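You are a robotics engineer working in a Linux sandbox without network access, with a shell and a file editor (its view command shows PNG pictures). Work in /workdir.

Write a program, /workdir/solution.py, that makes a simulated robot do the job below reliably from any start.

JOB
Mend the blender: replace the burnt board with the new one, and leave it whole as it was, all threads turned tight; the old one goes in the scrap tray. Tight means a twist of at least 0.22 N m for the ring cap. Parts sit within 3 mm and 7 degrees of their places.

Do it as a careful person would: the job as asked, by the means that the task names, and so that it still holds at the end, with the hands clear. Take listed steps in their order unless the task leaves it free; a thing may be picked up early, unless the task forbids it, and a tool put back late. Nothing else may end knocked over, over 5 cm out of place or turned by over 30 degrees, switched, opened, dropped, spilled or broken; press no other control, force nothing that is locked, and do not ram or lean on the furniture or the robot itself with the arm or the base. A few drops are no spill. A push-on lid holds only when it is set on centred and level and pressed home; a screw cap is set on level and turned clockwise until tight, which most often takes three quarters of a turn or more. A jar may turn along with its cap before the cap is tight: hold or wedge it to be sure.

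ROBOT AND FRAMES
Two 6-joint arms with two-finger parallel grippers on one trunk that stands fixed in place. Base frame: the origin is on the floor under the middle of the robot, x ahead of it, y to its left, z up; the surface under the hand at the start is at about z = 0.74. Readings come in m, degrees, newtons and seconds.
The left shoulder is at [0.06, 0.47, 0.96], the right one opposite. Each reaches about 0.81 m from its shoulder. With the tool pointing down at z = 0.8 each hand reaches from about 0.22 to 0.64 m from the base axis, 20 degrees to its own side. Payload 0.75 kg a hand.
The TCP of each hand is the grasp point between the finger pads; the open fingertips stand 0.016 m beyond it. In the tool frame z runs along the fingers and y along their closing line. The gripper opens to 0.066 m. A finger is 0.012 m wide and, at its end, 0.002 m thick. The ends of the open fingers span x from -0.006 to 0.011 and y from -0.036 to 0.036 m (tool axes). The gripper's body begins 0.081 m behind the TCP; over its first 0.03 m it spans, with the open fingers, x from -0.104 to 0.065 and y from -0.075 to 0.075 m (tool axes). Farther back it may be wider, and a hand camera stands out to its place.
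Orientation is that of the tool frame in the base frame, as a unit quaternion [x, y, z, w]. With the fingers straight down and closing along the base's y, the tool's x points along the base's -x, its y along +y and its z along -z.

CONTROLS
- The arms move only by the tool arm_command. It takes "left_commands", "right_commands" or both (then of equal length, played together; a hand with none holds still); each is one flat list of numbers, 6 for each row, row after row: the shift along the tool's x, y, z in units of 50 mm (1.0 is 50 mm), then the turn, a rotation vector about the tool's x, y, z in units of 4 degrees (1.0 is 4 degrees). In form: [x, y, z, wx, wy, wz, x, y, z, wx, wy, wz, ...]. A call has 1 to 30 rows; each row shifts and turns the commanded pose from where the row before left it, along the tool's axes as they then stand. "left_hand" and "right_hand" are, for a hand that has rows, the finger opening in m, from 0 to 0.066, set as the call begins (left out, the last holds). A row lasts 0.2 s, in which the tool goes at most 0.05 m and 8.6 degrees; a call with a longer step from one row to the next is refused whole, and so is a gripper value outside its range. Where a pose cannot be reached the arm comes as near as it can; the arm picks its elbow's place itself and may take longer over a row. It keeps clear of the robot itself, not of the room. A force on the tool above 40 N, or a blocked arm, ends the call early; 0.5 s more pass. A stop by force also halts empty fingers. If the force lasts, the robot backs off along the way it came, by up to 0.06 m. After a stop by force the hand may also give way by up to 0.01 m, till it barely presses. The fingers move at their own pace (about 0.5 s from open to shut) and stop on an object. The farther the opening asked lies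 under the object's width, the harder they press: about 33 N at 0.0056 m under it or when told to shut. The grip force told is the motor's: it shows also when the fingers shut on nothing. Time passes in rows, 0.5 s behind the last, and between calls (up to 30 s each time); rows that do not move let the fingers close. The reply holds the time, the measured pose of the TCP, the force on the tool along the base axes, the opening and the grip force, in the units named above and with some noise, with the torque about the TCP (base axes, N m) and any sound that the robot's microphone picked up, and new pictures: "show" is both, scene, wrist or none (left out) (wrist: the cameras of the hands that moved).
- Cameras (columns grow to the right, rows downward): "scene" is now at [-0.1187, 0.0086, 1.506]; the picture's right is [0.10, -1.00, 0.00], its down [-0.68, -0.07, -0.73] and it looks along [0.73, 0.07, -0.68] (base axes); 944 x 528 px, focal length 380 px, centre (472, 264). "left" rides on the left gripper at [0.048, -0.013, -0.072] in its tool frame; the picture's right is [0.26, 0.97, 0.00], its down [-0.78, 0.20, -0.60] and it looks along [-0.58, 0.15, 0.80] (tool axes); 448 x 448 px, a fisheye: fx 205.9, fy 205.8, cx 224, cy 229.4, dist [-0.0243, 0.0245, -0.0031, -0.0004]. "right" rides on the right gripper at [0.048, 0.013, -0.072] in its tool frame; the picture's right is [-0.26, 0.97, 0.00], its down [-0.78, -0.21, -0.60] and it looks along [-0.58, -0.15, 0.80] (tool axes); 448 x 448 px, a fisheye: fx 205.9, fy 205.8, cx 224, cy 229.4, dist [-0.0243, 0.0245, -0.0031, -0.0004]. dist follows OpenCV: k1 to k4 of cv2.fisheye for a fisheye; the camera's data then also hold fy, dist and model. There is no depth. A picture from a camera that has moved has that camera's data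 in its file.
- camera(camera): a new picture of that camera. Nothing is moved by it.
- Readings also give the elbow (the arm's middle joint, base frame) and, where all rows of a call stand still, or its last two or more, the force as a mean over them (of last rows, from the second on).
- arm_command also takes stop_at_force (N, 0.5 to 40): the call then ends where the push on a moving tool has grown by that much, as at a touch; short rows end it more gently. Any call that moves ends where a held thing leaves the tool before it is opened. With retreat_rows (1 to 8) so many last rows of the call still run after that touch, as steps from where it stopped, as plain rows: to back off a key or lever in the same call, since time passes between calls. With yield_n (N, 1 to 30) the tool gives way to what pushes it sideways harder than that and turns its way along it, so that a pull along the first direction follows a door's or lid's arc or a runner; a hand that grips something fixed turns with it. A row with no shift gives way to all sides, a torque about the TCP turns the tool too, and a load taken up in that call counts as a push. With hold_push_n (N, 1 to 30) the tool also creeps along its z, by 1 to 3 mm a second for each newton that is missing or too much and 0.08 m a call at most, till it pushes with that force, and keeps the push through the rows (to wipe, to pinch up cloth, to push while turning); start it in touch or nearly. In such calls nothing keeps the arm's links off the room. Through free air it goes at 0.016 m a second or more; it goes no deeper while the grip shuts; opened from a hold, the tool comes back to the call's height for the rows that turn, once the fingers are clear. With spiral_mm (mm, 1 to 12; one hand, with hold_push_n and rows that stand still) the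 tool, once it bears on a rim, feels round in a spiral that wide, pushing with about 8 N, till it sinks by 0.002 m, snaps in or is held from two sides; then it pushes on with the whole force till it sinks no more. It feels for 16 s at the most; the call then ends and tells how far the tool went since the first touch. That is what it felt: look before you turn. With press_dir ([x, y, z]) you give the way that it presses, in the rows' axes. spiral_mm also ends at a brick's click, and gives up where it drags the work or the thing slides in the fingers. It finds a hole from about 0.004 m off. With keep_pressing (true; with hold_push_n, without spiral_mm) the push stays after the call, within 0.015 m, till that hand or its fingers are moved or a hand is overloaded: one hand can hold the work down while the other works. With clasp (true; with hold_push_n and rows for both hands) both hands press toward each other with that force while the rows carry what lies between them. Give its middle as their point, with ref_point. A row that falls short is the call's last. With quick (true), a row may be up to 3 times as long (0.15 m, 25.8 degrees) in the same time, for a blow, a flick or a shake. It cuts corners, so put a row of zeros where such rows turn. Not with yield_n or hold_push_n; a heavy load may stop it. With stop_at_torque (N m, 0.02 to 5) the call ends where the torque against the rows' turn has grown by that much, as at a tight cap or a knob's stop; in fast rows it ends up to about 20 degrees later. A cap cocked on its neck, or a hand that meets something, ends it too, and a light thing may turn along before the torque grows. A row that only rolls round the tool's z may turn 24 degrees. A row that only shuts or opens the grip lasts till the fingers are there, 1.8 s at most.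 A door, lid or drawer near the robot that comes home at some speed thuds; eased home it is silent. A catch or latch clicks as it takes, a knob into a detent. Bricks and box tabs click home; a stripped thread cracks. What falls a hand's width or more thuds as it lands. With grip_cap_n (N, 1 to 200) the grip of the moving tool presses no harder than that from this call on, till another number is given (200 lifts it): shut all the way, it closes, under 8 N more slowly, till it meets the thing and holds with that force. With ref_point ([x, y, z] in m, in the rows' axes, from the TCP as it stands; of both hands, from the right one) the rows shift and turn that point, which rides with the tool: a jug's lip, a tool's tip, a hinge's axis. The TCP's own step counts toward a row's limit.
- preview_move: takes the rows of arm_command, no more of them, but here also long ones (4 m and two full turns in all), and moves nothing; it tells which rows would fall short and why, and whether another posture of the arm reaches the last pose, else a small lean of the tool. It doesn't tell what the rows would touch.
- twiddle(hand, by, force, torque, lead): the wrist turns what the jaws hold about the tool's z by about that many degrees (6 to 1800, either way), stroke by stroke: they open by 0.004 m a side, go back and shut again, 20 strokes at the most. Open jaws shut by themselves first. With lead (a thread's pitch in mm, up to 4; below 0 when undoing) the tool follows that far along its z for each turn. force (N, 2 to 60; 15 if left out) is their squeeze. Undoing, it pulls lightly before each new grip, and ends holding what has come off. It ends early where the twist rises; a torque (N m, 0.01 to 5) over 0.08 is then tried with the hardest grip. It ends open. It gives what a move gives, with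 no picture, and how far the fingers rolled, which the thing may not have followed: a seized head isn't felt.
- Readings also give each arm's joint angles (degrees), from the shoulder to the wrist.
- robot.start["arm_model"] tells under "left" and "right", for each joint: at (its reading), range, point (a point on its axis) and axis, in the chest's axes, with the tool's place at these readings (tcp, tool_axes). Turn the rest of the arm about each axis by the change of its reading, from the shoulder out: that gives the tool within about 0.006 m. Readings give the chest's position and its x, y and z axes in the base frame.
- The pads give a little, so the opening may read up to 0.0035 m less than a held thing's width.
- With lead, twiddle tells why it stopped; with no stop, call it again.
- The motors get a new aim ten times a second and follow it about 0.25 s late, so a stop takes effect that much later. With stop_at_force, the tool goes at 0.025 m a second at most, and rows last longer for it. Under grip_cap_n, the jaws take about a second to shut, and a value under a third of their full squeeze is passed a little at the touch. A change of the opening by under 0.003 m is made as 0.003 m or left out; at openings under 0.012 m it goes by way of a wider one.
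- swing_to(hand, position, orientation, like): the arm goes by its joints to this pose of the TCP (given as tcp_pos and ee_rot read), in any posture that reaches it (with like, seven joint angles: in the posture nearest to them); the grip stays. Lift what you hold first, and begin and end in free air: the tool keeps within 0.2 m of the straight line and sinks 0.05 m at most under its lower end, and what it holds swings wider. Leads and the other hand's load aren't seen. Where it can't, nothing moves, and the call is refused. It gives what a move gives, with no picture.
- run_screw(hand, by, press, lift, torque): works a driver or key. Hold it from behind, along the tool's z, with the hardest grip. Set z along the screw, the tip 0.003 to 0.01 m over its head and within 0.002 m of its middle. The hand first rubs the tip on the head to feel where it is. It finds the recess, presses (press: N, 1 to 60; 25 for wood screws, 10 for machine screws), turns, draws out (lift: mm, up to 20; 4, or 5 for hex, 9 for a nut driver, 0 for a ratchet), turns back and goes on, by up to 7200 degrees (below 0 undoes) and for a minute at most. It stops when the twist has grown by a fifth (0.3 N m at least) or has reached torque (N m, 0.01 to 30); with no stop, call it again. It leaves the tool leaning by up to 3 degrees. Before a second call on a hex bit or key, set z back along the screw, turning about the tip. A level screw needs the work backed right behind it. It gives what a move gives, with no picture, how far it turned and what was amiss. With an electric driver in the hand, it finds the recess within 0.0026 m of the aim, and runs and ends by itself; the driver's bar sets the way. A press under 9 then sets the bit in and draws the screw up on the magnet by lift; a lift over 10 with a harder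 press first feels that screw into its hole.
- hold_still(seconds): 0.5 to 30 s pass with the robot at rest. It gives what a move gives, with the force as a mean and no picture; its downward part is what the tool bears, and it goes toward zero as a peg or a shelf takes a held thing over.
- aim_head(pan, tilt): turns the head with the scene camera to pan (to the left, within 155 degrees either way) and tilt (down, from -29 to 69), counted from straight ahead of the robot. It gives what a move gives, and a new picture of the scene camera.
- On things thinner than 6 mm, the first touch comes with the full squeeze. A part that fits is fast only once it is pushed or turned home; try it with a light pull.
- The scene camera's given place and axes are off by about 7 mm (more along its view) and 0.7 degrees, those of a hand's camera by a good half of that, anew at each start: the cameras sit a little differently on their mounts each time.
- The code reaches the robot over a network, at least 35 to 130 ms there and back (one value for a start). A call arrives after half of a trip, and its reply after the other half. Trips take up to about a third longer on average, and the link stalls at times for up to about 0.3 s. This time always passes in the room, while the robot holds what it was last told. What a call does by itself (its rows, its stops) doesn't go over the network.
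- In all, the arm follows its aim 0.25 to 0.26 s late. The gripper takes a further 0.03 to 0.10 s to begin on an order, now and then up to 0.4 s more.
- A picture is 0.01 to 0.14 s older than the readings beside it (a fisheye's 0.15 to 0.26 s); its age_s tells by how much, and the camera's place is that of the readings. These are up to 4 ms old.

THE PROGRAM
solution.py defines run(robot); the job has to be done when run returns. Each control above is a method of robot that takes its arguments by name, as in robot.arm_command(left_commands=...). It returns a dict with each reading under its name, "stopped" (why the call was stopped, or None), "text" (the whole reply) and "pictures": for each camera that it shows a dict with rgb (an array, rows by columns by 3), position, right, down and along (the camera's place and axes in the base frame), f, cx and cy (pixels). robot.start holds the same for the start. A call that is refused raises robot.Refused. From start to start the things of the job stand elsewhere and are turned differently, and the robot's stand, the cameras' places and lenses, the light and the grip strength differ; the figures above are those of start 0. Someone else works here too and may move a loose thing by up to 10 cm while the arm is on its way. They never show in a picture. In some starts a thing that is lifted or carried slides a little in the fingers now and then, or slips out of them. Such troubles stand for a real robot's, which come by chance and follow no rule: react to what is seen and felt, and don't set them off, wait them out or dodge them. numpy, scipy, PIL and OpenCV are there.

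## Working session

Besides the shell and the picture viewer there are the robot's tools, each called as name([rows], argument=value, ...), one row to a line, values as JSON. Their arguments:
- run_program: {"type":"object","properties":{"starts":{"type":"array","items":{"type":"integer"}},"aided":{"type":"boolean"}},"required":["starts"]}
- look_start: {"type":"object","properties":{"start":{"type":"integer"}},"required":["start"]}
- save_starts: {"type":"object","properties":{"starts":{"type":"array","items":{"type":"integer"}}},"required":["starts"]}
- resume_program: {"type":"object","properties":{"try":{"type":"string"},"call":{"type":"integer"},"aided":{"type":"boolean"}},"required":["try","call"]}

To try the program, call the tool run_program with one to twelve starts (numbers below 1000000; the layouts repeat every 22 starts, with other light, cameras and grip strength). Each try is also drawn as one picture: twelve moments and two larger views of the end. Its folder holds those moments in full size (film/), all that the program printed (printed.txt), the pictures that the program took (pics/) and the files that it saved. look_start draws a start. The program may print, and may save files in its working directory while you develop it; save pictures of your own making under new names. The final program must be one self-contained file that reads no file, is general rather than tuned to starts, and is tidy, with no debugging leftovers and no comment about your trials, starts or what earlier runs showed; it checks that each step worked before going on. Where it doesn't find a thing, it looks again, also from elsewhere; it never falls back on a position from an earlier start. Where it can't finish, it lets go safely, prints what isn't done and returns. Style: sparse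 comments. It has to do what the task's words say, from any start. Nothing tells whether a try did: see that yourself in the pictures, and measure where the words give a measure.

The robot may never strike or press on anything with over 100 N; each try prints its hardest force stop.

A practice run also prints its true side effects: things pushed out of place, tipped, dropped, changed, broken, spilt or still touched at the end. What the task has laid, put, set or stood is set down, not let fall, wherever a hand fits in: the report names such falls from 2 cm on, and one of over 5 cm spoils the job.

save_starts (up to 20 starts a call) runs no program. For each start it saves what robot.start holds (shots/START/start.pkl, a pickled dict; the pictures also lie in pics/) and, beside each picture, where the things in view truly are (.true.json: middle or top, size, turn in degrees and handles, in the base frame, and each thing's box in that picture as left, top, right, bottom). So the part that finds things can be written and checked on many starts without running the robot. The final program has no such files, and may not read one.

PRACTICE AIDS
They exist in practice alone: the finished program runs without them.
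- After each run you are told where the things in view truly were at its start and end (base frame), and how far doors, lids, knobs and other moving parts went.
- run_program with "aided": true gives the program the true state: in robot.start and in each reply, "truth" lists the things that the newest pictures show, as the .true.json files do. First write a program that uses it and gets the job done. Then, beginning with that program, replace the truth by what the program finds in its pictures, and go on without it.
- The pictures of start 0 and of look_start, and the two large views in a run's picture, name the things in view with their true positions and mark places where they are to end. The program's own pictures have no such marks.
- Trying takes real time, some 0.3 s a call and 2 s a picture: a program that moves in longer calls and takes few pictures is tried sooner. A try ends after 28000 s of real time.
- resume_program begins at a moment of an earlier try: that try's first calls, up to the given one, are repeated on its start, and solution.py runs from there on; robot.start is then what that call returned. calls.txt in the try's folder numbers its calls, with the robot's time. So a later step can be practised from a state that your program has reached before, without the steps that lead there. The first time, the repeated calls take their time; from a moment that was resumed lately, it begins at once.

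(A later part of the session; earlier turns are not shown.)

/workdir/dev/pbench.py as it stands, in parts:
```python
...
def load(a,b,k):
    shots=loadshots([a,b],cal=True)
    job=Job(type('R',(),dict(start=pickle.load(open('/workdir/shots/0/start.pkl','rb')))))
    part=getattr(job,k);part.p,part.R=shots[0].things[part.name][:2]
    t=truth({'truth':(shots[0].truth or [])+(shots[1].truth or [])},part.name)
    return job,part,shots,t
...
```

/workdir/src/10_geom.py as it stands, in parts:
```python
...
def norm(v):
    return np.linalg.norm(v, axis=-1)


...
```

run_program(starts=[349,350,351,352,353,354,355,356,357,358,359,360])

```text
start 349: the program ran to its end; ended at 1830 s after 966 calls; force stops 0; side effects: none; picture: runs/097_start349/film.png
truly, at the start (base frame, m): new board middle [0.471, 0.189, 0.744], turned 127.0 degrees; handle shell middle [0.47, 0.07, 0.903], turned -90.0 degrees; ring cap middle [0.47, 0.07, 0.947], turned -90.0 degrees; top knob middle [0.47, 0.07, 0.96], turned -90.0 degrees; scrap tray top [0.51, -0.23, 0.744], turned -90.0 degrees; blender body middle [0.47, 0.07, 0.854], turned -90.0 degrees; board block middle [0.53, 0.27, 0.748], turned -90.0 degrees
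truly, at the end (base frame, m): handle shell middle [0.47, 0.07, 0.903], turned -96.0 degrees; ring cap middle [0.47, 0.07, 0.947], turned 78.0 degrees; top knob middle [0.47, 0.07, 0.96], turned -91.0 degrees; burnt board middle [0.511, -0.23, 0.749], turned 120.0 degrees; scrap tray top [0.511, -0.23, 0.744], turned -90.0 degrees

start 350: the program ran to its end; ended at 1982 s after 1012 calls; force stops 0; side effects: none; picture: runs/097_start350/film.png
truly, at the start (base frame, m): new board middle [0.279, 0.111, 0.744], turned 96.0 degrees; handle shell middle [0.37, 0.02, 0.903], turned -90.0 degrees; ring cap middle [0.37, 0.02, 0.947], turned -90.0 degrees; top knob middle [0.37, 0.02, 0.96], turned -90.0 degrees; scrap tray top [0.41, -0.28, 0.744], turned -90.0 degrees; blender body middle [0.37, 0.02, 0.854], turned -90.0 degrees; scrap tray middle [0.41, -0.28, 0.757], turned -90.0 degrees; board block middle [0.43, 0.22, 0.748], turned -90.0 degrees; leaflet middle [0.593, -0.269, 0.873], turned -88.0 degrees
truly, at the end (base frame, m): handle shell middle [0.37, 0.019, 0.903], turned -91.0 degrees; ring cap middle [0.37, 0.02, 0.947], turned 60.0 degrees; top knob middle [0.37, 0.02, 0.96], turned -88.0 degrees; burnt board middle [0.414, -0.277, 0.749], turned 118.0 degrees; scrap tray top [0.41, -0.28, 0.744], turned -90.0 degrees; scrap tray middle [0.41, -0.28, 0.757], turned -90.0 degrees

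start 351: the program ran to its end; ended at 1949 s after 1031 calls; force stops 0; side effects: none; picture: runs/097_start351/film.png
truly, at the start (base frame, m): new board middle [0.382, 0.251, 0.744], turned 35.0 degrees; handle shell middle [0.47, 0.07, 0.903], turned -90.0 degrees; ring cap middle [0.47, 0.07, 0.947], turned -90.0 degrees; top knob middle [0.47, 0.07, 0.96], turned -90.0 degrees; scrap tray top [0.51, -0.23, 0.744], turned -90.0 degrees; blender body middle [0.47, 0.07, 0.854], turned -90.0 degrees; board block middle [0.423, 0.279, 0.748], turned -71.0 degrees; scrap tray middle [0.51, -0.23, 0.757], turned -90.0 degrees
truly, at the end (base frame, m): handle shell middle [0.47, 0.07, 0.903], turned -93.0 degrees; ring cap middle [0.47, 0.07, 0.947], turned 43.0 degrees; top knob middle [0.47, 0.07, 0.96], turned -92.0 degrees; burnt board middle [0.511, -0.229, 0.749], turned 119.0 degrees; scrap tray top [0.511, -0.23, 0.744], turned -90.0 degrees; board block middle [0.423, 0.279, 0.748], turned -72.0 degrees

start 352: the program ran to its end; ended at 2059 s after 1022 calls; force stops 0; side effects: none; picture: runs/097_start352/film.png
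truly, at the start (base frame, m): new board middle [0.519, -0.025, 0.744], turned 36.0 degrees; handle shell middle [0.42, 0.07, 0.903], turned -90.0 degrees; ring cap middle [0.42, 0.07, 0.947], turned -90.0 degrees; top knob middle [0.42, 0.07, 0.96], turned -90.0 degrees; scrap tray top [0.46, -0.23, 0.744], turned -90.0 degrees; blender body middle [0.42, 0.07, 0.854], turned -90.0 degrees; scrap tray middle [0.46, -0.23, 0.757], turned -90.0 degrees
truly, at the end (base frame, m): handle shell middle [0.42, 0.07, 0.903], turned -86.0 degrees; ring cap middle [0.42, 0.07, 0.947], turned 56.0 degrees; top knob middle [0.42, 0.07, 0.96], turned -90.0 degrees; burnt board middle [0.462, -0.231, 0.749], turned 122.0 degrees; scrap tray top [0.461, -0.231, 0.744], turned -90.0 degrees

start 353: the program ran to its end; ended at 1993 s after 1026 calls; force stops 0; side effects: none; picture: runs/097_start353/film.png
truly, at the start (base frame, m): new board middle [0.456, -0.015, 0.744], turned -156.0 degrees; handle shell middle [0.47, 0.12, 0.903], turned -90.0 degrees; ring cap middle [0.47, 0.12, 0.947], turned -90.0 degrees; top knob middle [0.47, 0.12, 0.96], turned -90.0 degrees; scrap tray top [0.51, -0.18, 0.744], turned -90.0 degrees; blender body middle [0.47, 0.12, 0.854], turned -90.0 degrees; scrap tray middle [0.51, -0.18, 0.757], turned -90.0 degrees; board block middle [0.53, 0.32, 0.748], turned -90.0 degrees
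truly, at the end (base frame, m): handle shell middle [0.47, 0.12, 0.903], turned -94.0 degrees; ring cap middle [0.47, 0.12, 0.947], turned 61.0 degrees; top knob middle [0.47, 0.12, 0.96], turned -91.0 degrees; burnt board middle [0.51, -0.179, 0.749], turned 123.0 degrees; scrap tray top [0.51, -0.18, 0.744], turned -90.0 degrees; board block middle [0.53, 0.32, 0.748], turned -91.0 degrees

start 354: the program ran to its end; ended at 1997 s after 1021 calls; force stops 0; side effects: none; picture: runs/097_start354/film.png
truly, at the start (base frame, m): new board middle [0.625, 0.343, 0.744], turned 22.0 degrees; handle shell middle [0.47, 0.17, 0.903], turned -90.0 degrees; ring cap middle [0.47, 0.17, 0.947], turned -90.0 degrees; top knob middle [0.47, 0.17, 0.96], turned -90.0 degrees; scrap tray top [0.51, -0.13, 0.744], turned -90.0 degrees; blender body middle [0.47, 0.17, 0.854], turned -90.0 degrees; scrap tray middle [0.51, -0.13, 0.757], turned -90.0 degrees
truly, at the end (base frame, m): handle shell middle [0.47, 0.17, 0.903], turned -90.0 degrees; ring cap middle [0.47, 0.17, 0.947], turned 55.0 degrees; top knob middle [0.47, 0.17, 0.96], turned -90.0 degrees; burnt board middle [0.518, -0.13, 0.749], turned 174.0 degrees; scrap tray top [0.51, -0.13, 0.744], turned -90.0 degrees; board block middle [0.528, 0.37, 0.748], turned -91.0 degrees

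start 355: the program ran to its end; ended at 2020 s after 1023 calls; force stops 0; side effects: none; picture: runs/097_start355/film.png
truly, at the start (base frame, m): new board middle [0.637, 0.375, 0.744], turned 8.0 degrees; handle shell middle [0.52, 0.17, 0.903], turned -90.0 degrees; ring cap middle [0.52, 0.17, 0.947], turned -90.0 degrees; top knob middle [0.52, 0.17, 0.96], turned -90.0 degrees; scrap tray top [0.56, -0.13, 0.744], turned -90.0 degrees; blender body middle [0.52, 0.17, 0.854], turned -90.0 degrees; board block middle [0.58, 0.37, 0.748], turned -90.0 degrees; scrap tray middle [0.56, -0.13, 0.757], turned -90.0 degrees
truly, at the end (base frame, m): handle shell middle [0.52, 0.17, 0.903], turned -92.0 degrees; ring cap middle [0.52, 0.17, 0.947], turned 53.0 degrees; top knob middle [0.52, 0.17, 0.96], turned -90.0 degrees; burnt board middle [0.562, -0.128, 0.749], turned -116.0 degrees; scrap tray top [0.56, -0.13, 0.744], turned -90.0 degrees; board block middle [0.578, 0.37, 0.748], turned -91.0 degrees

start 356: the program ran to its end; ended at 2037 s after 1046 calls; force stops 0; side effects: none; picture: runs/097_start356/film.png
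truly, at the start (base frame, m): new board middle [0.637, 0.351, 0.75], turned -114.0 degrees; handle shell middle [0.52, 0.17, 0.903], turned -90.0 degrees; ring cap middle [0.52, 0.17, 0.947], turned -90.0 degrees; top knob middle [0.52, 0.17, 0.96], turned -90.0 degrees; scrap tray top [0.56, -0.13, 0.744], turned -90.0 degrees; blender body middle [0.52, 0.17, 0.854], turned -90.0 degrees
truly, at the end (base frame, m): handle shell middle [0.52, 0.17, 0.903], turned -94.0 degrees; ring cap middle [0.52, 0.17, 0.947], turned -7.0 degrees; top knob middle [0.52, 0.17, 0.96], turned -92.0 degrees; burnt board middle [0.562, -0.128, 0.749], turned -115.0 degrees; scrap tray top [0.56, -0.13, 0.744], turned -90.0 degrees

start 357: the program ran to its end; ended at 1987 s after 1019 calls; force stops 0; side effects: none; picture: runs/097_start357/film.png
truly, at the start (base frame, m): new board middle [0.654, 0.311, 0.744], turned 85.0 degrees; handle shell middle [0.47, 0.12, 0.903], turned -90.0 degrees; ring cap middle [0.47, 0.12, 0.947], turned -90.0 degrees; top knob middle [0.47, 0.12, 0.96], turned -90.0 degrees; scrap tray top [0.51, -0.18, 0.744], turned -90.0 degrees; blender body middle [0.47, 0.12, 0.854], turned -90.0 degrees; scrap tray middle [0.51, -0.18, 0.757], turned -90.0 degrees; board block middle [0.53, 0.32, 0.748], turned -90.0 degrees
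truly, at the end (base frame, m): handle shell middle [0.47, 0.12, 0.903], turned -87.0 degrees; ring cap middle [0.47, 0.12, 0.947], turned 46.0 degrees; top knob middle [0.47, 0.12, 0.96], turned -90.0 degrees; burnt board middle [0.513, -0.179, 0.749], turned 123.0 degrees; scrap tray top [0.51, -0.18, 0.744], turned -90.0 degrees; board block middle [0.528, 0.321, 0.748], turned -91.0 degrees

start 358: the program ran to its end; ended at 2059 s after 999 calls; force stops 0; side effects: none; picture: runs/097_start358/film.png
truly, at the start (base frame, m): new board middle [0.481, 0.225, 0.744], turned 4.0 degrees; handle shell middle [0.42, 0.12, 0.903], turned -90.0 degrees; ring cap middle [0.42, 0.12, 0.947], turned -90.0 degrees; top knob middle [0.42, 0.12, 0.96], turned -90.0 degrees; scrap tray top [0.46, -0.18, 0.744], turned -90.0 degrees; blender body middle [0.42, 0.12, 0.854], turned -90.0 degrees; scrap tray middle [0.46, -0.18, 0.757], turned -90.0 degrees; board block middle [0.48, 0.32, 0.748], turned -90.0 degrees
truly, at the end (base frame, m): handle shell middle [0.42, 0.12, 0.903], turned -89.0 degrees; ring cap middle [0.42, 0.12, 0.947], turned 50.0 degrees; top knob middle [0.42, 0.12, 0.96], turned -90.0 degrees; burnt board middle [0.463, -0.179, 0.749], turned 126.0 degrees; scrap tray top [0.46, -0.18, 0.744], turned -90.0 degrees; board block middle [0.48, 0.32, 0.748], turned -92.0 degrees

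start 359: the program ran to its end; ended at 1915 s after 965 calls; force stops 0; side effects: none; picture: runs/097_start359/film.png
truly, at the start (base frame, m): new board middle [0.534, 0.157, 0.744], turned -180.0 degrees; handle shell middle [0.42, 0.12, 0.903], turned -90.0 degrees; ring cap middle [0.42, 0.12, 0.947], turned -90.0 degrees; top knob middle [0.42, 0.12, 0.96], turned -90.0 degrees; scrap tray top [0.46, -0.18, 0.744], turned -90.0 degrees; blender body middle [0.42, 0.12, 0.854], turned -90.0 degrees; board block middle [0.48, 0.32, 0.748], turned -90.0 degrees; scrap tray middle [0.46, -0.18, 0.757], turned -90.0 degrees
truly, at the end (base frame, m): handle shell middle [0.42, 0.12, 0.903], turned -90.0 degrees; ring cap middle [0.42, 0.12, 0.947], turned 72.0 degrees; top knob middle [0.42, 0.12, 0.96], turned -90.0 degrees; burnt board middle [0.459, -0.181, 0.749], turned 128.0 degrees; scrap tray top [0.461, -0.18, 0.744], turned -90.0 degrees; board block middle [0.479, 0.32, 0.748], turned -91.0 degrees

start 360: the program ran to its end; ended at 1830 s after 972 calls; force stops 0; side effects: none; picture: runs/097_start360/film.png
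truly, at the start (base frame, m): new board middle [0.441, 0.385, 0.744], turned 62.0 degrees; handle shell middle [0.52, 0.17, 0.903], turned -90.0 degrees; ring cap middle [0.52, 0.17, 0.947], turned -90.0 degrees; top knob middle [0.52, 0.17, 0.96], turned -90.0 degrees; scrap tray top [0.56, -0.13, 0.744], turned -90.0 degrees; blender body middle [0.52, 0.17, 0.854], turned -90.0 degrees; board block middle [0.58, 0.37, 0.748], turned -90.0 degrees
truly, at the end (base frame, m): handle shell middle [0.52, 0.169, 0.903], turned -92.0 degrees; ring cap middle [0.52, 0.17, 0.947], turned 69.0 degrees; top knob middle [0.52, 0.17, 0.96], turned -88.0 degrees; burnt board middle [0.558, -0.13, 0.749], turned 124.0 degrees; scrap tray top [0.56, -0.13, 0.744], turned -90.0 degrees
```

```bash
cd /workdir
cp solution.py dev/solution_v17.py; python -m pyflakes solution.py 2>&1 | head; d=runs/097_start360; tail -2 $d/calls.txt; ls $d/pics | grep png | sort -n | tail -45 | tr '\n' ' '; cat $d/pics/$(ls $d/pics | grep json | sort -n | tail -1); echo; sed -n 1,60p solution.py
```

```text
python3.13: No module named pyflakes
971 1829.1 s arm_command
972 1829.9 s swing_to
486_right.png 489_right.png 495_left.png 500_left.png 507_right.png 510_right.png 515_right.png 530_right.png 546_right.png 549_right.png 556_left.png 560_left.png 565_left.png 568_left.png 573_left.png 586_left.png 591_left.png 604_left.png 610_left.png 615_left.png 620_left.png 635_left.png 648_left.png 663_left.png 666_left.png 671_left.png 708_left.png 711_left.png 715_left.png 719_left.png 724_left.png 741_left.png 764_left.png 767_left.png 772_left.png 965_left.png 968_left.png 972_left.png 976_left.png 982_left.png 996_left.png 1010_left.png 1013_left.png 1027_left.png 1030_left.png {"position":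 [0.4535, 0.1994, 1.0866], "right": [0.2824, 0.959, -0.0215], "down": [0.6441, -0.173, 0.7451], "along": [0.7109, -0.2243, -0.6666], "f": 205.9, "cx": 224.0, "cy": 229.4, "fy": 205.8, "dist": [-0.0243, 0.0245, -0.0031, -0.0004], "model": "fisheye", "age_s": 0.227}
"""Mends the blender: opens it, swaps the burnt board for the new one and closes it again.

Poses are pairs (position, axes) in the base frame, in metres; angles are degrees unless they are joint angles.
"""
from contextlib import suppress
from functools import partial
from itertools import combinations, dropwhile, product, takewhile

import cv2
import numpy as np
from scipy.optimize import least_squares, lsq_linear
from scipy.spatial import ConvexHull, KDTree
from scipy.spatial.transform import Rotation

EX, EY, EZ = np.eye(3)
FLAT = np.array([1.0, 1.0, 0.0])
DOWN = np.diag([-1.0, 1.0, -1.0])
TABLE = 0.74


class Trouble(Exception):
    """A step could not be done."""


def turn(vector):
    return Rotation.from_rotvec(vector).as_matrix()


def about(axis, degrees):
    return turn(np.asarray(axis) * np.radians(degrees))


def rotvec(R):
    return Rotation.from_matrix(R).as_rotvec()


def norm(v):
    return np.linalg.norm(v, axis=-1)


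def unit(v):
    return v / (norm(v)[..., None] + 1e-12)


def bearing(v):
    return np.degrees(np.arctan2(v[1], v[0]))


def heading(degrees):
    return about(EZ, degrees)[:, 0]


def wrap(degrees, period=360):
    return (degrees + period / 2) % period - period / 2


def level(R):
    return about(EZ, bearing(R[:, 0]))
```

View /workdir/runs/097_start360/film.png

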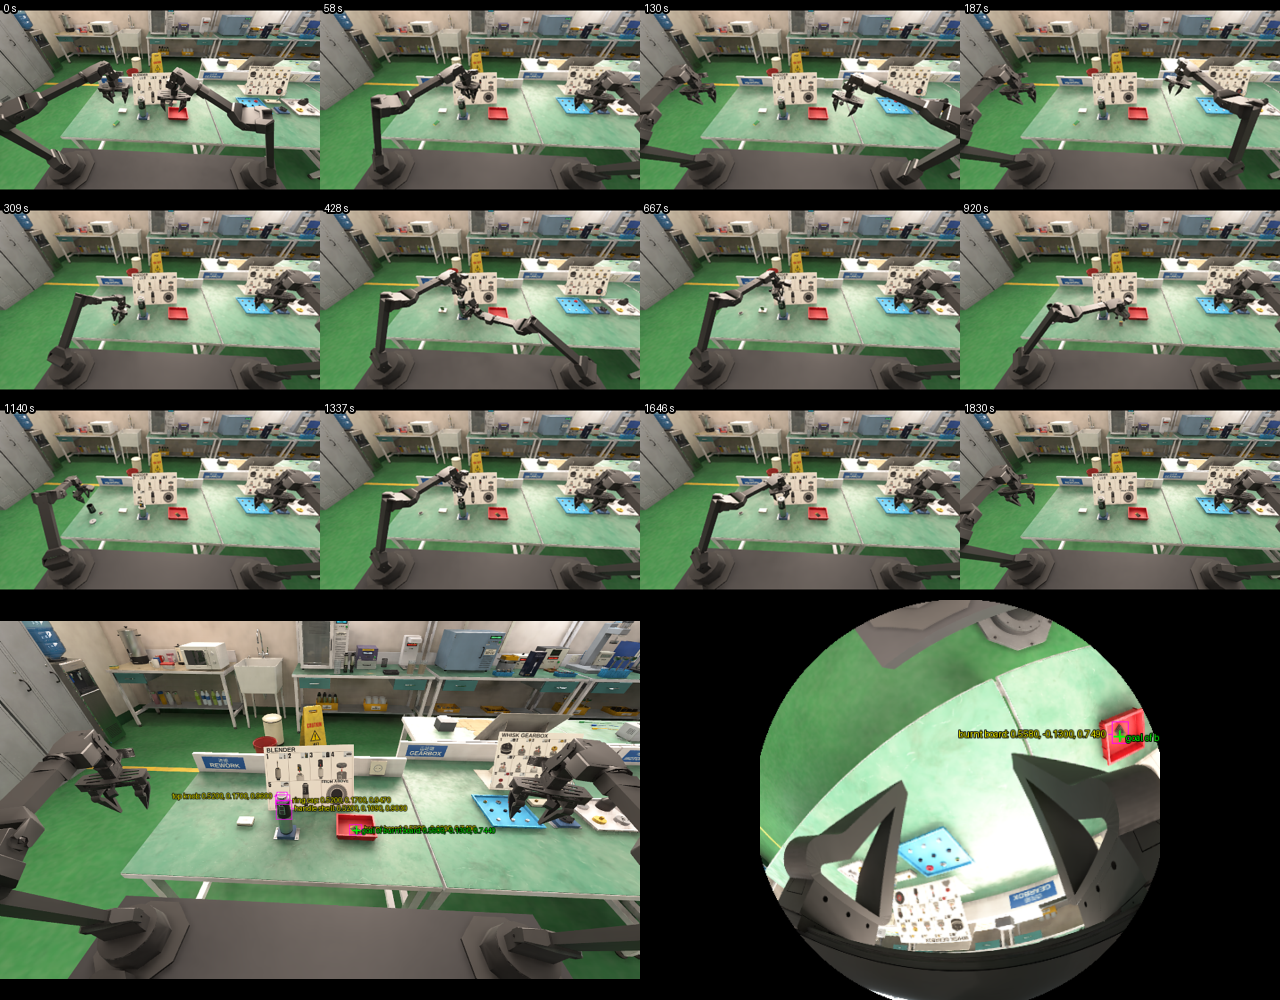

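```bash
cd /workdir && cat > dev/boards.py <<'E'
import cv2,glob,json,os,sys,numpy as np,pickle
sys.path.insert(0,'/workdir/dev')
ims=[]
for d in sorted(sum([glob.glob('runs/%s_*'%a) for a in sys.argv[1:]],[])):
    fs=sorted(glob.glob(d+'/pics/*.json'),key=lambda f:int(os.path.basename(f).split('_')[0]))
    C=[json.load(open(f)) for f in fs];P=np.array([c['position'] for c in C])
    # blender axis from the last two close-ups
    A=np.zeros((3,3));b=np.zeros(3)
    R=max(i for i,f in enumerate(fs) if 'right' in f)
    axis=P[-4:,:2].mean(0)
    near=np.linalg.norm(P[:,:2]-axis,axis=1)<.13
    far=P[:,1]-axis[1]>.27
    k=None
    for i in range(R+3,len(fs)-1):
        if near[i] and near[i-1] and far[i+1]: k=i;break
    if k is None: print(d,'?');continue
    im=cv2.imread(fs[k].replace('.json','.png'))[90:330,110:350];im=cv2.resize(im,(260,260),interpolation=cv2.INTER_CUBIC)
    cv2.putText(im,d.split('start')[1]+' '+os.path.basename(fs[k]).split('_')[0],(3,14),0,.5,(0,255,255));ims.append(im)
while len(ims)%6: ims.append(ims[0]*0)
cv2.imwrite('/tmp/boards.png',np.vstack([np.hstack(ims[i:i+6]) for i in range(0,len(ims),6)]))
E
python dev/boards.py 095 096 097
```

```text
(no output)
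```

View /tmp/boards.png

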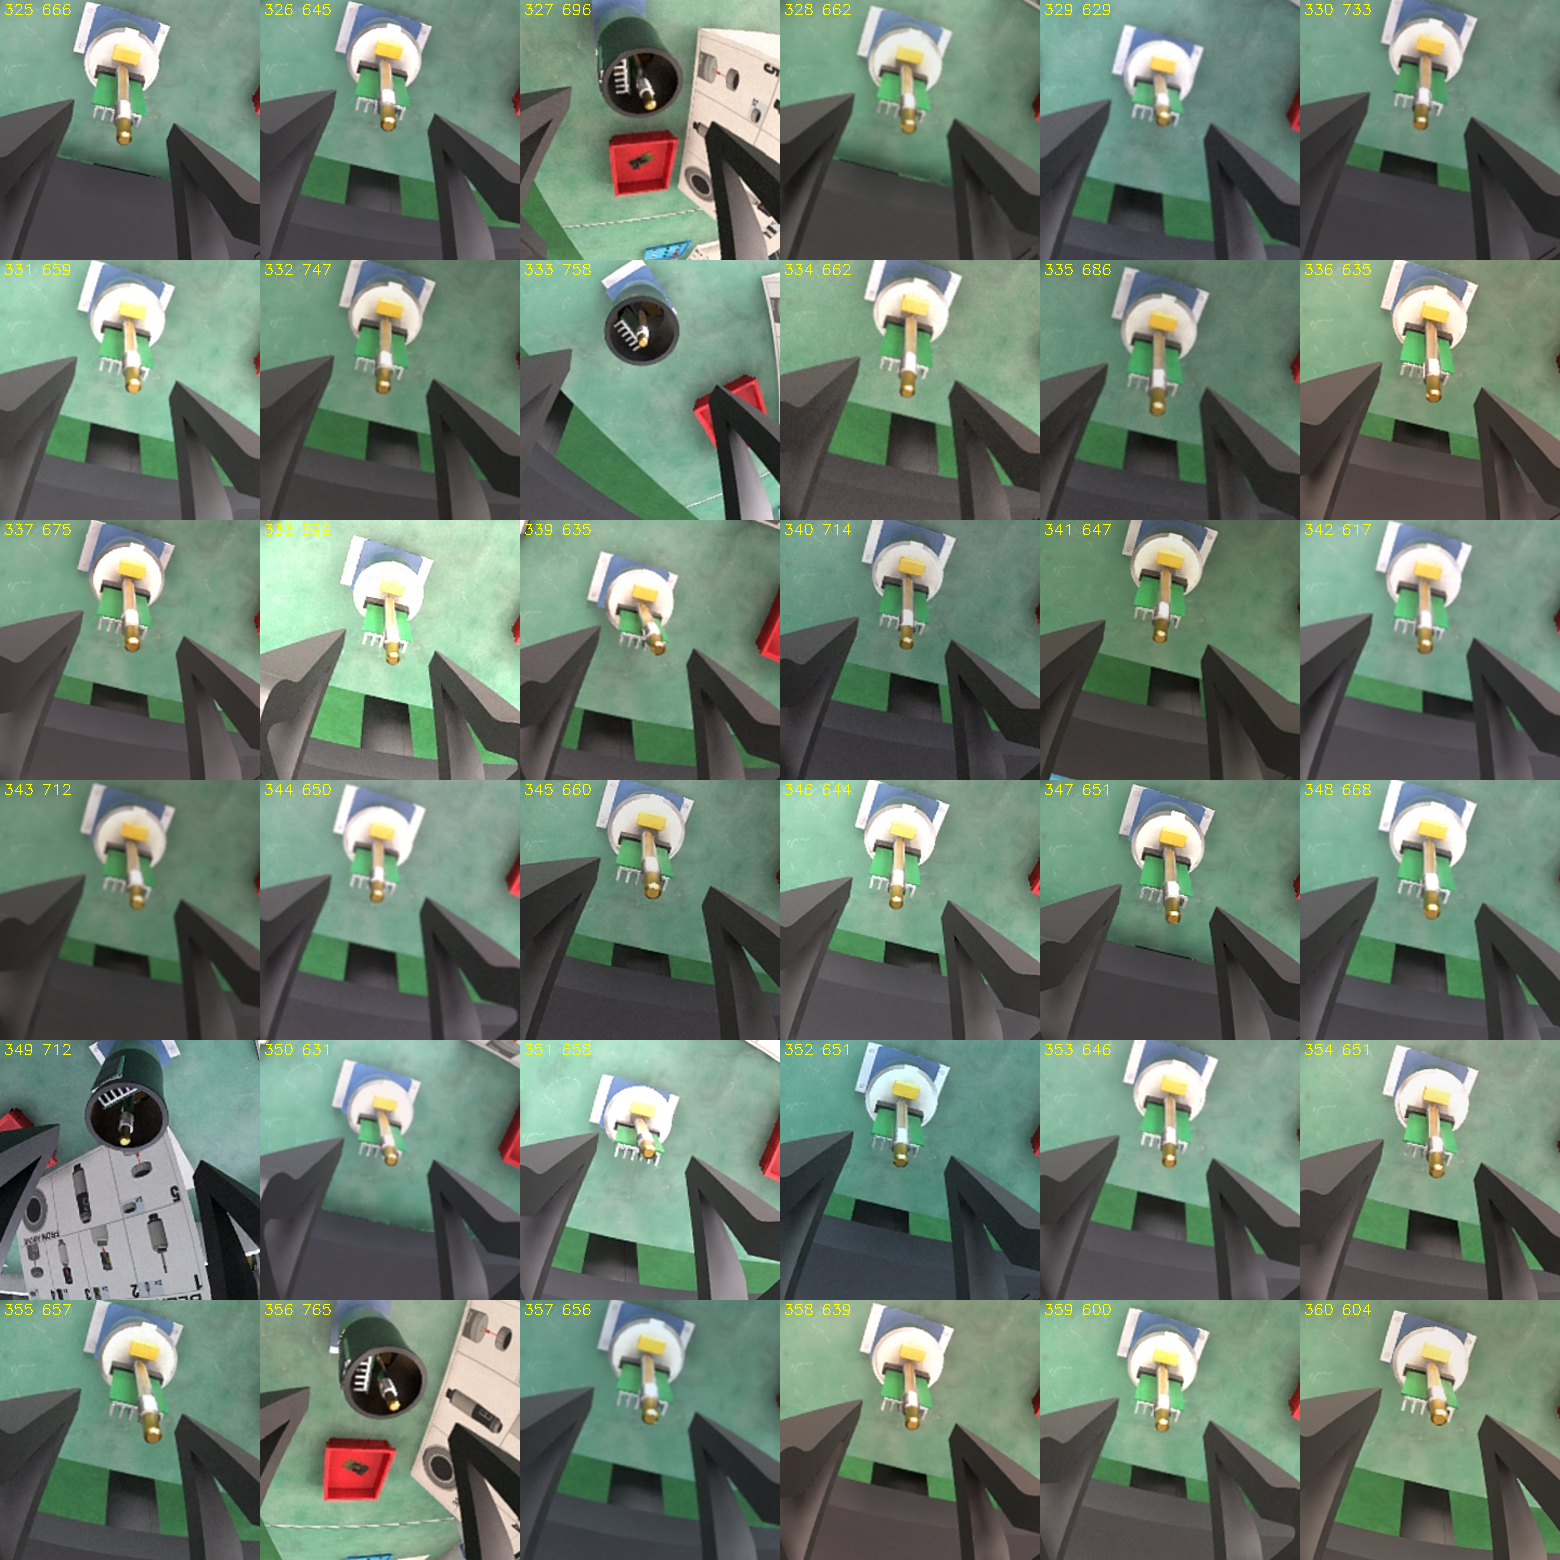

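run_program(starts=[3517,8842,15273,27904,36151,59488,104729,233377,318206,547063,720981,988654])

```text
start 3517: the program ran to its end; ended at 1906 s after 970 calls; force stops 0; side effects: none; picture: runs/098_start3517/film.png
truly, at the start (base frame, m): new board middle [0.471, 0.189, 0.744], turned 127.0 degrees; handle shell middle [0.47, 0.07, 0.903], turned -90.0 degrees; ring cap middle [0.47, 0.07, 0.947], turned -90.0 degrees; top knob middle [0.47, 0.07, 0.96], turned -90.0 degrees; scrap tray top [0.51, -0.23, 0.744], turned -90.0 degrees; blender body middle [0.47, 0.07, 0.854], turned -90.0 degrees; board block middle [0.53, 0.27, 0.748], turned -90.0 degrees; scrap tray middle [0.51, -0.23, 0.757], turned -90.0 degrees
truly, at the end (base frame, m): handle shell middle [0.47, 0.07, 0.903], turned -95.0 degrees; ring cap middle [0.47, 0.07, 0.947], turned 55.0 degrees; top knob middle [0.47, 0.07, 0.96], turned -92.0 degrees; burnt board middle [0.513, -0.23, 0.749], turned 121.0 degrees; scrap tray top [0.51, -0.23, 0.744], turned -90.0 degrees

start 8842: the program ran to its end; ended at 2011 s after 1045 calls; force stops 0; side effects: none; picture: runs/098_start8842/film.png
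truly, at the start (base frame, m): new board middle [0.279, 0.111, 0.744], turned 96.0 degrees; handle shell middle [0.37, 0.02, 0.903], turned -90.0 degrees; ring cap middle [0.37, 0.02, 0.947], turned -90.0 degrees; top knob middle [0.37, 0.02, 0.96], turned -90.0 degrees; scrap tray top [0.41, -0.28, 0.744], turned -90.0 degrees; blender body middle [0.37, 0.02, 0.854], turned -90.0 degrees; scrap tray middle [0.41, -0.28, 0.757], turned -90.0 degrees; leaflet middle [0.593, -0.269, 0.873], turned -88.0 degrees; board block middle [0.43, 0.22, 0.748], turned -90.0 degrees
truly, at the end (base frame, m): handle shell middle [0.37, 0.019, 0.903], turned -91.0 degrees; ring cap middle [0.37, 0.02, 0.947], turned 61.0 degrees; top knob middle [0.37, 0.02, 0.96], turned -89.0 degrees; burnt board middle [0.412, -0.281, 0.749], turned 120.0 degrees; scrap tray top [0.411, -0.282, 0.744], turned -90.0 degrees; scrap tray middle [0.411, -0.282, 0.757], turned -90.0 degrees

start 15273: the program ran to its end; ended at 2024 s after 1022 calls; force stops 0; side effects: none; picture: runs/098_start15273/film.png
truly, at the start (base frame, m): new board middle [0.654, 0.311, 0.744], turned 85.0 degrees; handle shell middle [0.47, 0.12, 0.903], turned -90.0 degrees; ring cap middle [0.47, 0.12, 0.947], turned -90.0 degrees; top knob middle [0.47, 0.12, 0.96], turned -90.0 degrees; scrap tray top [0.51, -0.18, 0.744], turned -90.0 degrees; blender body middle [0.47, 0.12, 0.854], turned -90.0 degrees; scrap tray middle [0.51, -0.18, 0.757], turned -90.0 degrees
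truly, at the end (base frame, m): handle shell middle [0.47, 0.12, 0.903], turned -92.0 degrees; ring cap middle [0.47, 0.12, 0.947], turned 66.0 degrees; top knob middle [0.47, 0.12, 0.96], turned -90.0 degrees; burnt board middle [0.515, -0.177, 0.749], turned 123.0 degrees; scrap tray top [0.51, -0.18, 0.744], turned -90.0 degrees; board block middle [0.528, 0.321, 0.748], turned -91.0 degrees

start 27904: the program ran to its end; ended at 1896 s after 977 calls; force stops 0; side effects: none; picture: runs/098_start27904/film.png
truly, at the start (base frame, m): new board middle [0.44, 0.385, 0.744], turned 62.0 degrees; handle shell middle [0.52, 0.17, 0.903], turned -90.0 degrees; ring cap middle [0.52, 0.17, 0.947], turned -90.0 degrees; top knob middle [0.52, 0.17, 0.96], turned -90.0 degrees; scrap tray top [0.56, -0.13, 0.744], turned -90.0 degrees; blender body middle [0.52, 0.17, 0.854], turned -90.0 degrees; board block middle [0.58, 0.37, 0.748], turned -90.0 degrees
truly, at the end (base frame, m): handle shell middle [0.52, 0.17, 0.903], turned -93.0 degrees; ring cap middle [0.52, 0.17, 0.947], turned 70.0 degrees; top knob middle [0.52, 0.17, 0.96], turned -89.0 degrees; burnt board middle [0.562, -0.131, 0.749], turned 170.0 degrees; scrap tray top [0.56, -0.13, 0.744], turned -90.0 degrees

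start 36151: the program ran to its end; ended at 2410 s after 1287 calls; force stops 0; side effects: none; picture: runs/098_start36151/film.png
truly, at the start (base frame, m): new board middle [0.654, 0.311, 0.744], turned 85.0 degrees; handle shell middle [0.47, 0.12, 0.903], turned -90.0 degrees; ring cap middle [0.47, 0.12, 0.947], turned -90.0 degrees; top knob middle [0.47, 0.12, 0.96], turned -90.0 degrees; scrap tray top [0.51, -0.18, 0.744], turned -90.0 degrees; blender body middle [0.47, 0.12, 0.854], turned -90.0 degrees; scrap tray middle [0.51, -0.18, 0.757], turned -90.0 degrees
truly, at the end (base frame, m): handle shell middle [0.47, 0.12, 0.903], turned -92.0 degrees; ring cap middle [0.47, 0.12, 0.947], turned 91.0 degrees; top knob middle [0.47, 0.12, 0.96], turned -91.0 degrees; burnt board middle [0.512, -0.179, 0.749], turned 125.0 degrees; scrap tray top [0.51, -0.18, 0.744], turned -90.0 degrees; board block middle [0.528, 0.32, 0.748], turned -91.0 degrees
fit_ring: the ring cap is not where it was

start 59488: the program ran to its end; ended at 2043 s after 1056 calls; force stops 0; side effects: none; picture: runs/098_start59488/film.png
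truly, at the start (base frame, m): new board middle [0.519, -0.025, 0.744], turned 36.0 degrees; handle shell middle [0.42, 0.07, 0.903], turned -90.0 degrees; ring cap middle [0.42, 0.07, 0.947], turned -90.0 degrees; top knob middle [0.42, 0.07, 0.96], turned -90.0 degrees; scrap tray top [0.46, -0.23, 0.744], turned -90.0 degrees; blender body middle [0.42, 0.07, 0.854], turned -90.0 degrees; scrap tray middle [0.46, -0.23, 0.757], turned -90.0 degrees
truly, at the end (base frame, m): handle shell middle [0.42, 0.07, 0.903], turned -87.0 degrees; ring cap middle [0.42, 0.07, 0.947], turned 68.0 degrees; top knob middle [0.42, 0.07, 0.96], turned -89.0 degrees; burnt board middle [0.46, -0.229, 0.749], turned 120.0 degrees; scrap tray top [0.46, -0.23, 0.744], turned -90.0 degrees
fit_ring: the ring cap is not where it was

start 104729: the program ran to its end; ended at 1945 s after 1012 calls; force stops 0; side effects: none; picture: runs/098_start104729/film.png
truly, at the start (base frame, m): new board middle [0.51, 0.174, 0.744], turned -121.0 degrees; handle shell middle [0.47, 0.07, 0.903], turned -90.0 degrees; ring cap middle [0.47, 0.07, 0.947], turned -90.0 degrees; top knob middle [0.47, 0.07, 0.96], turned -90.0 degrees; scrap tray top [0.51, -0.23, 0.744], turned -90.0 degrees; blender body middle [0.47, 0.07, 0.854], turned -90.0 degrees; board block middle [0.53, 0.27, 0.748], turned -90.0 degrees
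truly, at the end (base frame, m): handle shell middle [0.47, 0.07, 0.903], turned -91.0 degrees; ring cap middle [0.47, 0.07, 0.947], turned 43.0 degrees; top knob middle [0.47, 0.07, 0.96], turned -90.0 degrees; burnt board middle [0.512, -0.228, 0.749], turned 119.0 degrees; scrap tray top [0.51, -0.229, 0.744], turned -90.0 degrees

start 233377: the program ran to its end; ended at 1956 s after 1017 calls; force stops 0; side effects: none; picture: runs/098_start233377/film.png
truly, at the start (base frame, m): new board middle [0.456, -0.015, 0.744], turned -156.0 degrees; handle shell middle [0.47, 0.12, 0.903], turned -90.0 degrees; ring cap middle [0.47, 0.12, 0.947], turned -90.0 degrees; top knob middle [0.47, 0.12, 0.96], turned -90.0 degrees; scrap tray top [0.51, -0.18, 0.744], turned -90.0 degrees; blender body middle [0.47, 0.12, 0.854], turned -90.0 degrees; board block middle [0.53, 0.32, 0.748], turned -90.0 degrees; scrap tray middle [0.51, -0.18, 0.757], turned -90.0 degrees
truly, at the end (base frame, m): handle shell middle [0.47, 0.12, 0.903], turned -88.0 degrees; ring cap middle [0.47, 0.12, 0.947], turned 51.0 degrees; top knob middle [0.47, 0.12, 0.96], turned -90.0 degrees; burnt board middle [0.511, -0.181, 0.749], turned 123.0 degrees; scrap tray top [0.512, -0.182, 0.744], turned -90.0 degrees; board block middle [0.528, 0.32, 0.748], turned -91.0 degrees

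start 318206: the program ran to its end; ended at 1970 s after 999 calls; force stops 0; side effects: none; picture: runs/098_start318206/film.png
truly, at the start (base frame, m): new board middle [0.279, 0.112, 0.744], turned 96.0 degrees; handle shell middle [0.37, 0.02, 0.903], turned -90.0 degrees; ring cap middle [0.37, 0.02, 0.947], turned -90.0 degrees; top knob middle [0.37, 0.02, 0.96], turned -90.0 degrees; scrap tray top [0.41, -0.28, 0.744], turned -90.0 degrees; blender body middle [0.37, 0.02, 0.854], turned -90.0 degrees; board block middle [0.43, 0.22, 0.748], turned -90.0 degrees; scrap tray middle [0.41, -0.28, 0.757], turned -90.0 degrees; leaflet middle [0.593, -0.269, 0.873], turned -88.0 degrees
truly, at the end (base frame, m): handle shell middle [0.37, 0.02, 0.903], turned -91.0 degrees; ring cap middle [0.37, 0.02, 0.947], turned 76.0 degrees; top knob middle [0.37, 0.02, 0.96], turned -90.0 degrees; burnt board middle [0.412, -0.278, 0.749], turned 119.0 degrees; scrap tray top [0.41, -0.28, 0.744], turned -90.0 degrees; scrap tray middle [0.41, -0.28, 0.757], turned -90.0 degrees

start 547063: the program ran to its end; ended at 2334 s after 1188 calls; force stops 0; side effects: none; picture: runs/098_start547063/film.png
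truly, at the start (base frame, m): new board middle [0.391, 0.204, 0.744], turned 148.0 degrees; handle shell middle [0.47, 0.17, 0.903], turned -90.0 degrees; ring cap middle [0.47, 0.17, 0.947], turned -90.0 degrees; top knob middle [0.47, 0.17, 0.96], turned -90.0 degrees; scrap tray top [0.51, -0.13, 0.744], turned -90.0 degrees; blender body middle [0.47, 0.17, 0.854], turned -90.0 degrees; scrap tray middle [0.51, -0.13, 0.757], turned -90.0 degrees; board block middle [0.53, 0.37, 0.748], turned -90.0 degrees
truly, at the end (base frame, m): handle shell middle [0.47, 0.169, 0.903], turned -93.0 degrees; ring cap middle [0.47, 0.17, 0.947], turned 12.0 degrees; top knob middle [0.47, 0.17, 0.96], turned -93.0 degrees; burnt board middle [0.512, -0.129, 0.749], turned 173.0 degrees; scrap tray top [0.511, -0.13, 0.744], turned -90.0 degrees; board block middle [0.532, 0.37, 0.748], turned -90.0 degrees
stand_board: left arm: stopped in row 10 (left hand): the held thing left the tool; the commanded pose is now the measured one
scrap_burnt: right arm: stopped in row 9 (right hand): the held thing left the tool; the commanded pose is now the measured one
fit_ring: left arm: stopped in row 11 (left hand): the held thing left the tool; the commanded pose is now the measured one

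start 720981: the program ran to its end; ended at 1965 s after 1024 calls; force stops 0; side effects: none; picture: runs/098_start720981/film.png
truly, at the start (base frame, m): new board middle [0.471, 0.189, 0.744], turned 127.0 degrees; handle shell middle [0.47, 0.07, 0.903], turned -90.0 degrees; ring cap middle [0.47, 0.07, 0.947], turned -90.0 degrees; top knob middle [0.47, 0.07, 0.96], turned -90.0 degrees; scrap tray top [0.51, -0.23, 0.744], turned -90.0 degrees; blender body middle [0.47, 0.07, 0.854], turned -90.0 degrees; scrap tray middle [0.51, -0.23, 0.757], turned -90.0 degrees
truly, at the end (base frame, m): handle shell middle [0.47, 0.07, 0.903], turned -95.0 degrees; ring cap middle [0.47, 0.07, 0.947], turned 40.0 degrees; top knob middle [0.47, 0.07, 0.96], turned -91.0 degrees; burnt board middle [0.512, -0.229, 0.749], turned 119.0 degrees; scrap tray top [0.51, -0.23, 0.744], turned -90.0 degrees
fit_shell: the shell is not where it was

start 988654: the program ran to its end; ended at 2033 s after 1052 calls; force stops 0; side effects: none; picture: runs/098_start988654/film.png
truly, at the start (base frame, m): new board middle [0.576, 0.235, 0.744], turned -101.0 degrees; handle shell middle [0.47, 0.12, 0.903], turned -90.0 degrees; ring cap middle [0.47, 0.12, 0.947], turned -90.0 degrees; top knob middle [0.47, 0.12, 0.96], turned -90.0 degrees; scrap tray top [0.51, -0.18, 0.744], turned -90.0 degrees; blender body middle [0.47, 0.12, 0.854], turned -90.0 degrees; scrap tray middle [0.51, -0.18, 0.757], turned -90.0 degrees; board block middle [0.53, 0.32, 0.748], turned -90.0 degrees
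truly, at the end (base frame, m): handle shell middle [0.47, 0.12, 0.903], turned -95.0 degrees; ring cap middle [0.47, 0.12, 0.947], turned 49.0 degrees; top knob middle [0.47, 0.12, 0.96], turned -90.0 degrees; burnt board middle [0.513, -0.178, 0.749], turned 123.0 degrees; scrap tray top [0.51, -0.18, 0.744], turned -90.0 degrees; board block middle [0.527, 0.32, 0.748], turned -91.0 degrees
fit_knob: the knob is not where it was
```

```bash
cd /workdir
for d in 098_start36151 096_start344 096_start342 098_start15273; do echo $d; ls runs/$d/pics | grep png | sort -n | sed 's/_left.png//;s/_right.png/r/' | tail -n +29 | tr '\n' ' '; echo; done; python dev/boards.py 098
```

```text
098_start36151
144 150 154 160 173 190 193 199 215 217 235 240 249r 260 274 281 304 308 314 419 423 427 442 447 452 467 482 486 492 510 529r 533r 540 544 551r 555r 561r 576r 590r 594r 601 606 611 614 619 632 638 650 656 660 665 682 695 704 711 727 731 736 784 788 793 842 846 851 900 904 909 958 962 970 1001 1005 1010 1013 1019 1032 1035 1039 1042 1048 1064 1082 1086 1091 1281 1285 1290 1293 1299 1313 1326 1330 1347 1351 
096_start344
144 150 153 160 174 191 195 202 220 222 242 246 256r 267 277 285 307 311 317 429 433 437 452 456 461 476 490 493 498 513 531r 536r 544 547 554r 559r 565r 580r 595r 599r 606 609 613 616 622 633 638 650 657 661 666 681 695 709 713 718 768 772 777 825 829 835 883 888 893 942 947 952 984 988 993 998 1003 1018 1036 1040 1045 1239 1243 1248 1252 1257 1272 1287 1291 1307 1311 
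096_start342
143 149 153 159 164 169 187 189 207 212 222r 232 244 252 274 278 284 389 393 397 412 416 422 437 452 455 460 477 493r 497r 505 508 515r 519r 525r 543r 562r 566r 573 576 580 583 588 601 606 617 624 628 633 648 662 669 680 684 689 738 742 748 797 801 806 855 859 864 913 917 922 958 962 967 971 976 992 1012 1016 1021 1209 1213 1218 1222 1227 1243 1256 1260 1274 1278 
098_start15273
146 152 156 162 176 194 198 205 221 223 243 247 256r 267 280 288 309 313 319 424 429 433 448 453 458 473 489 493 499 516 534r 538r 546 550 557r 561r 568r 587r 601r 605r 613 617 622 625 630 641 647 660 665 669 674 690 703 718 723 729 761 766 771 775 780 795 814 818 823 1011 1015 1020 1024 1029 1045 1060 1065 1080 1084 
```

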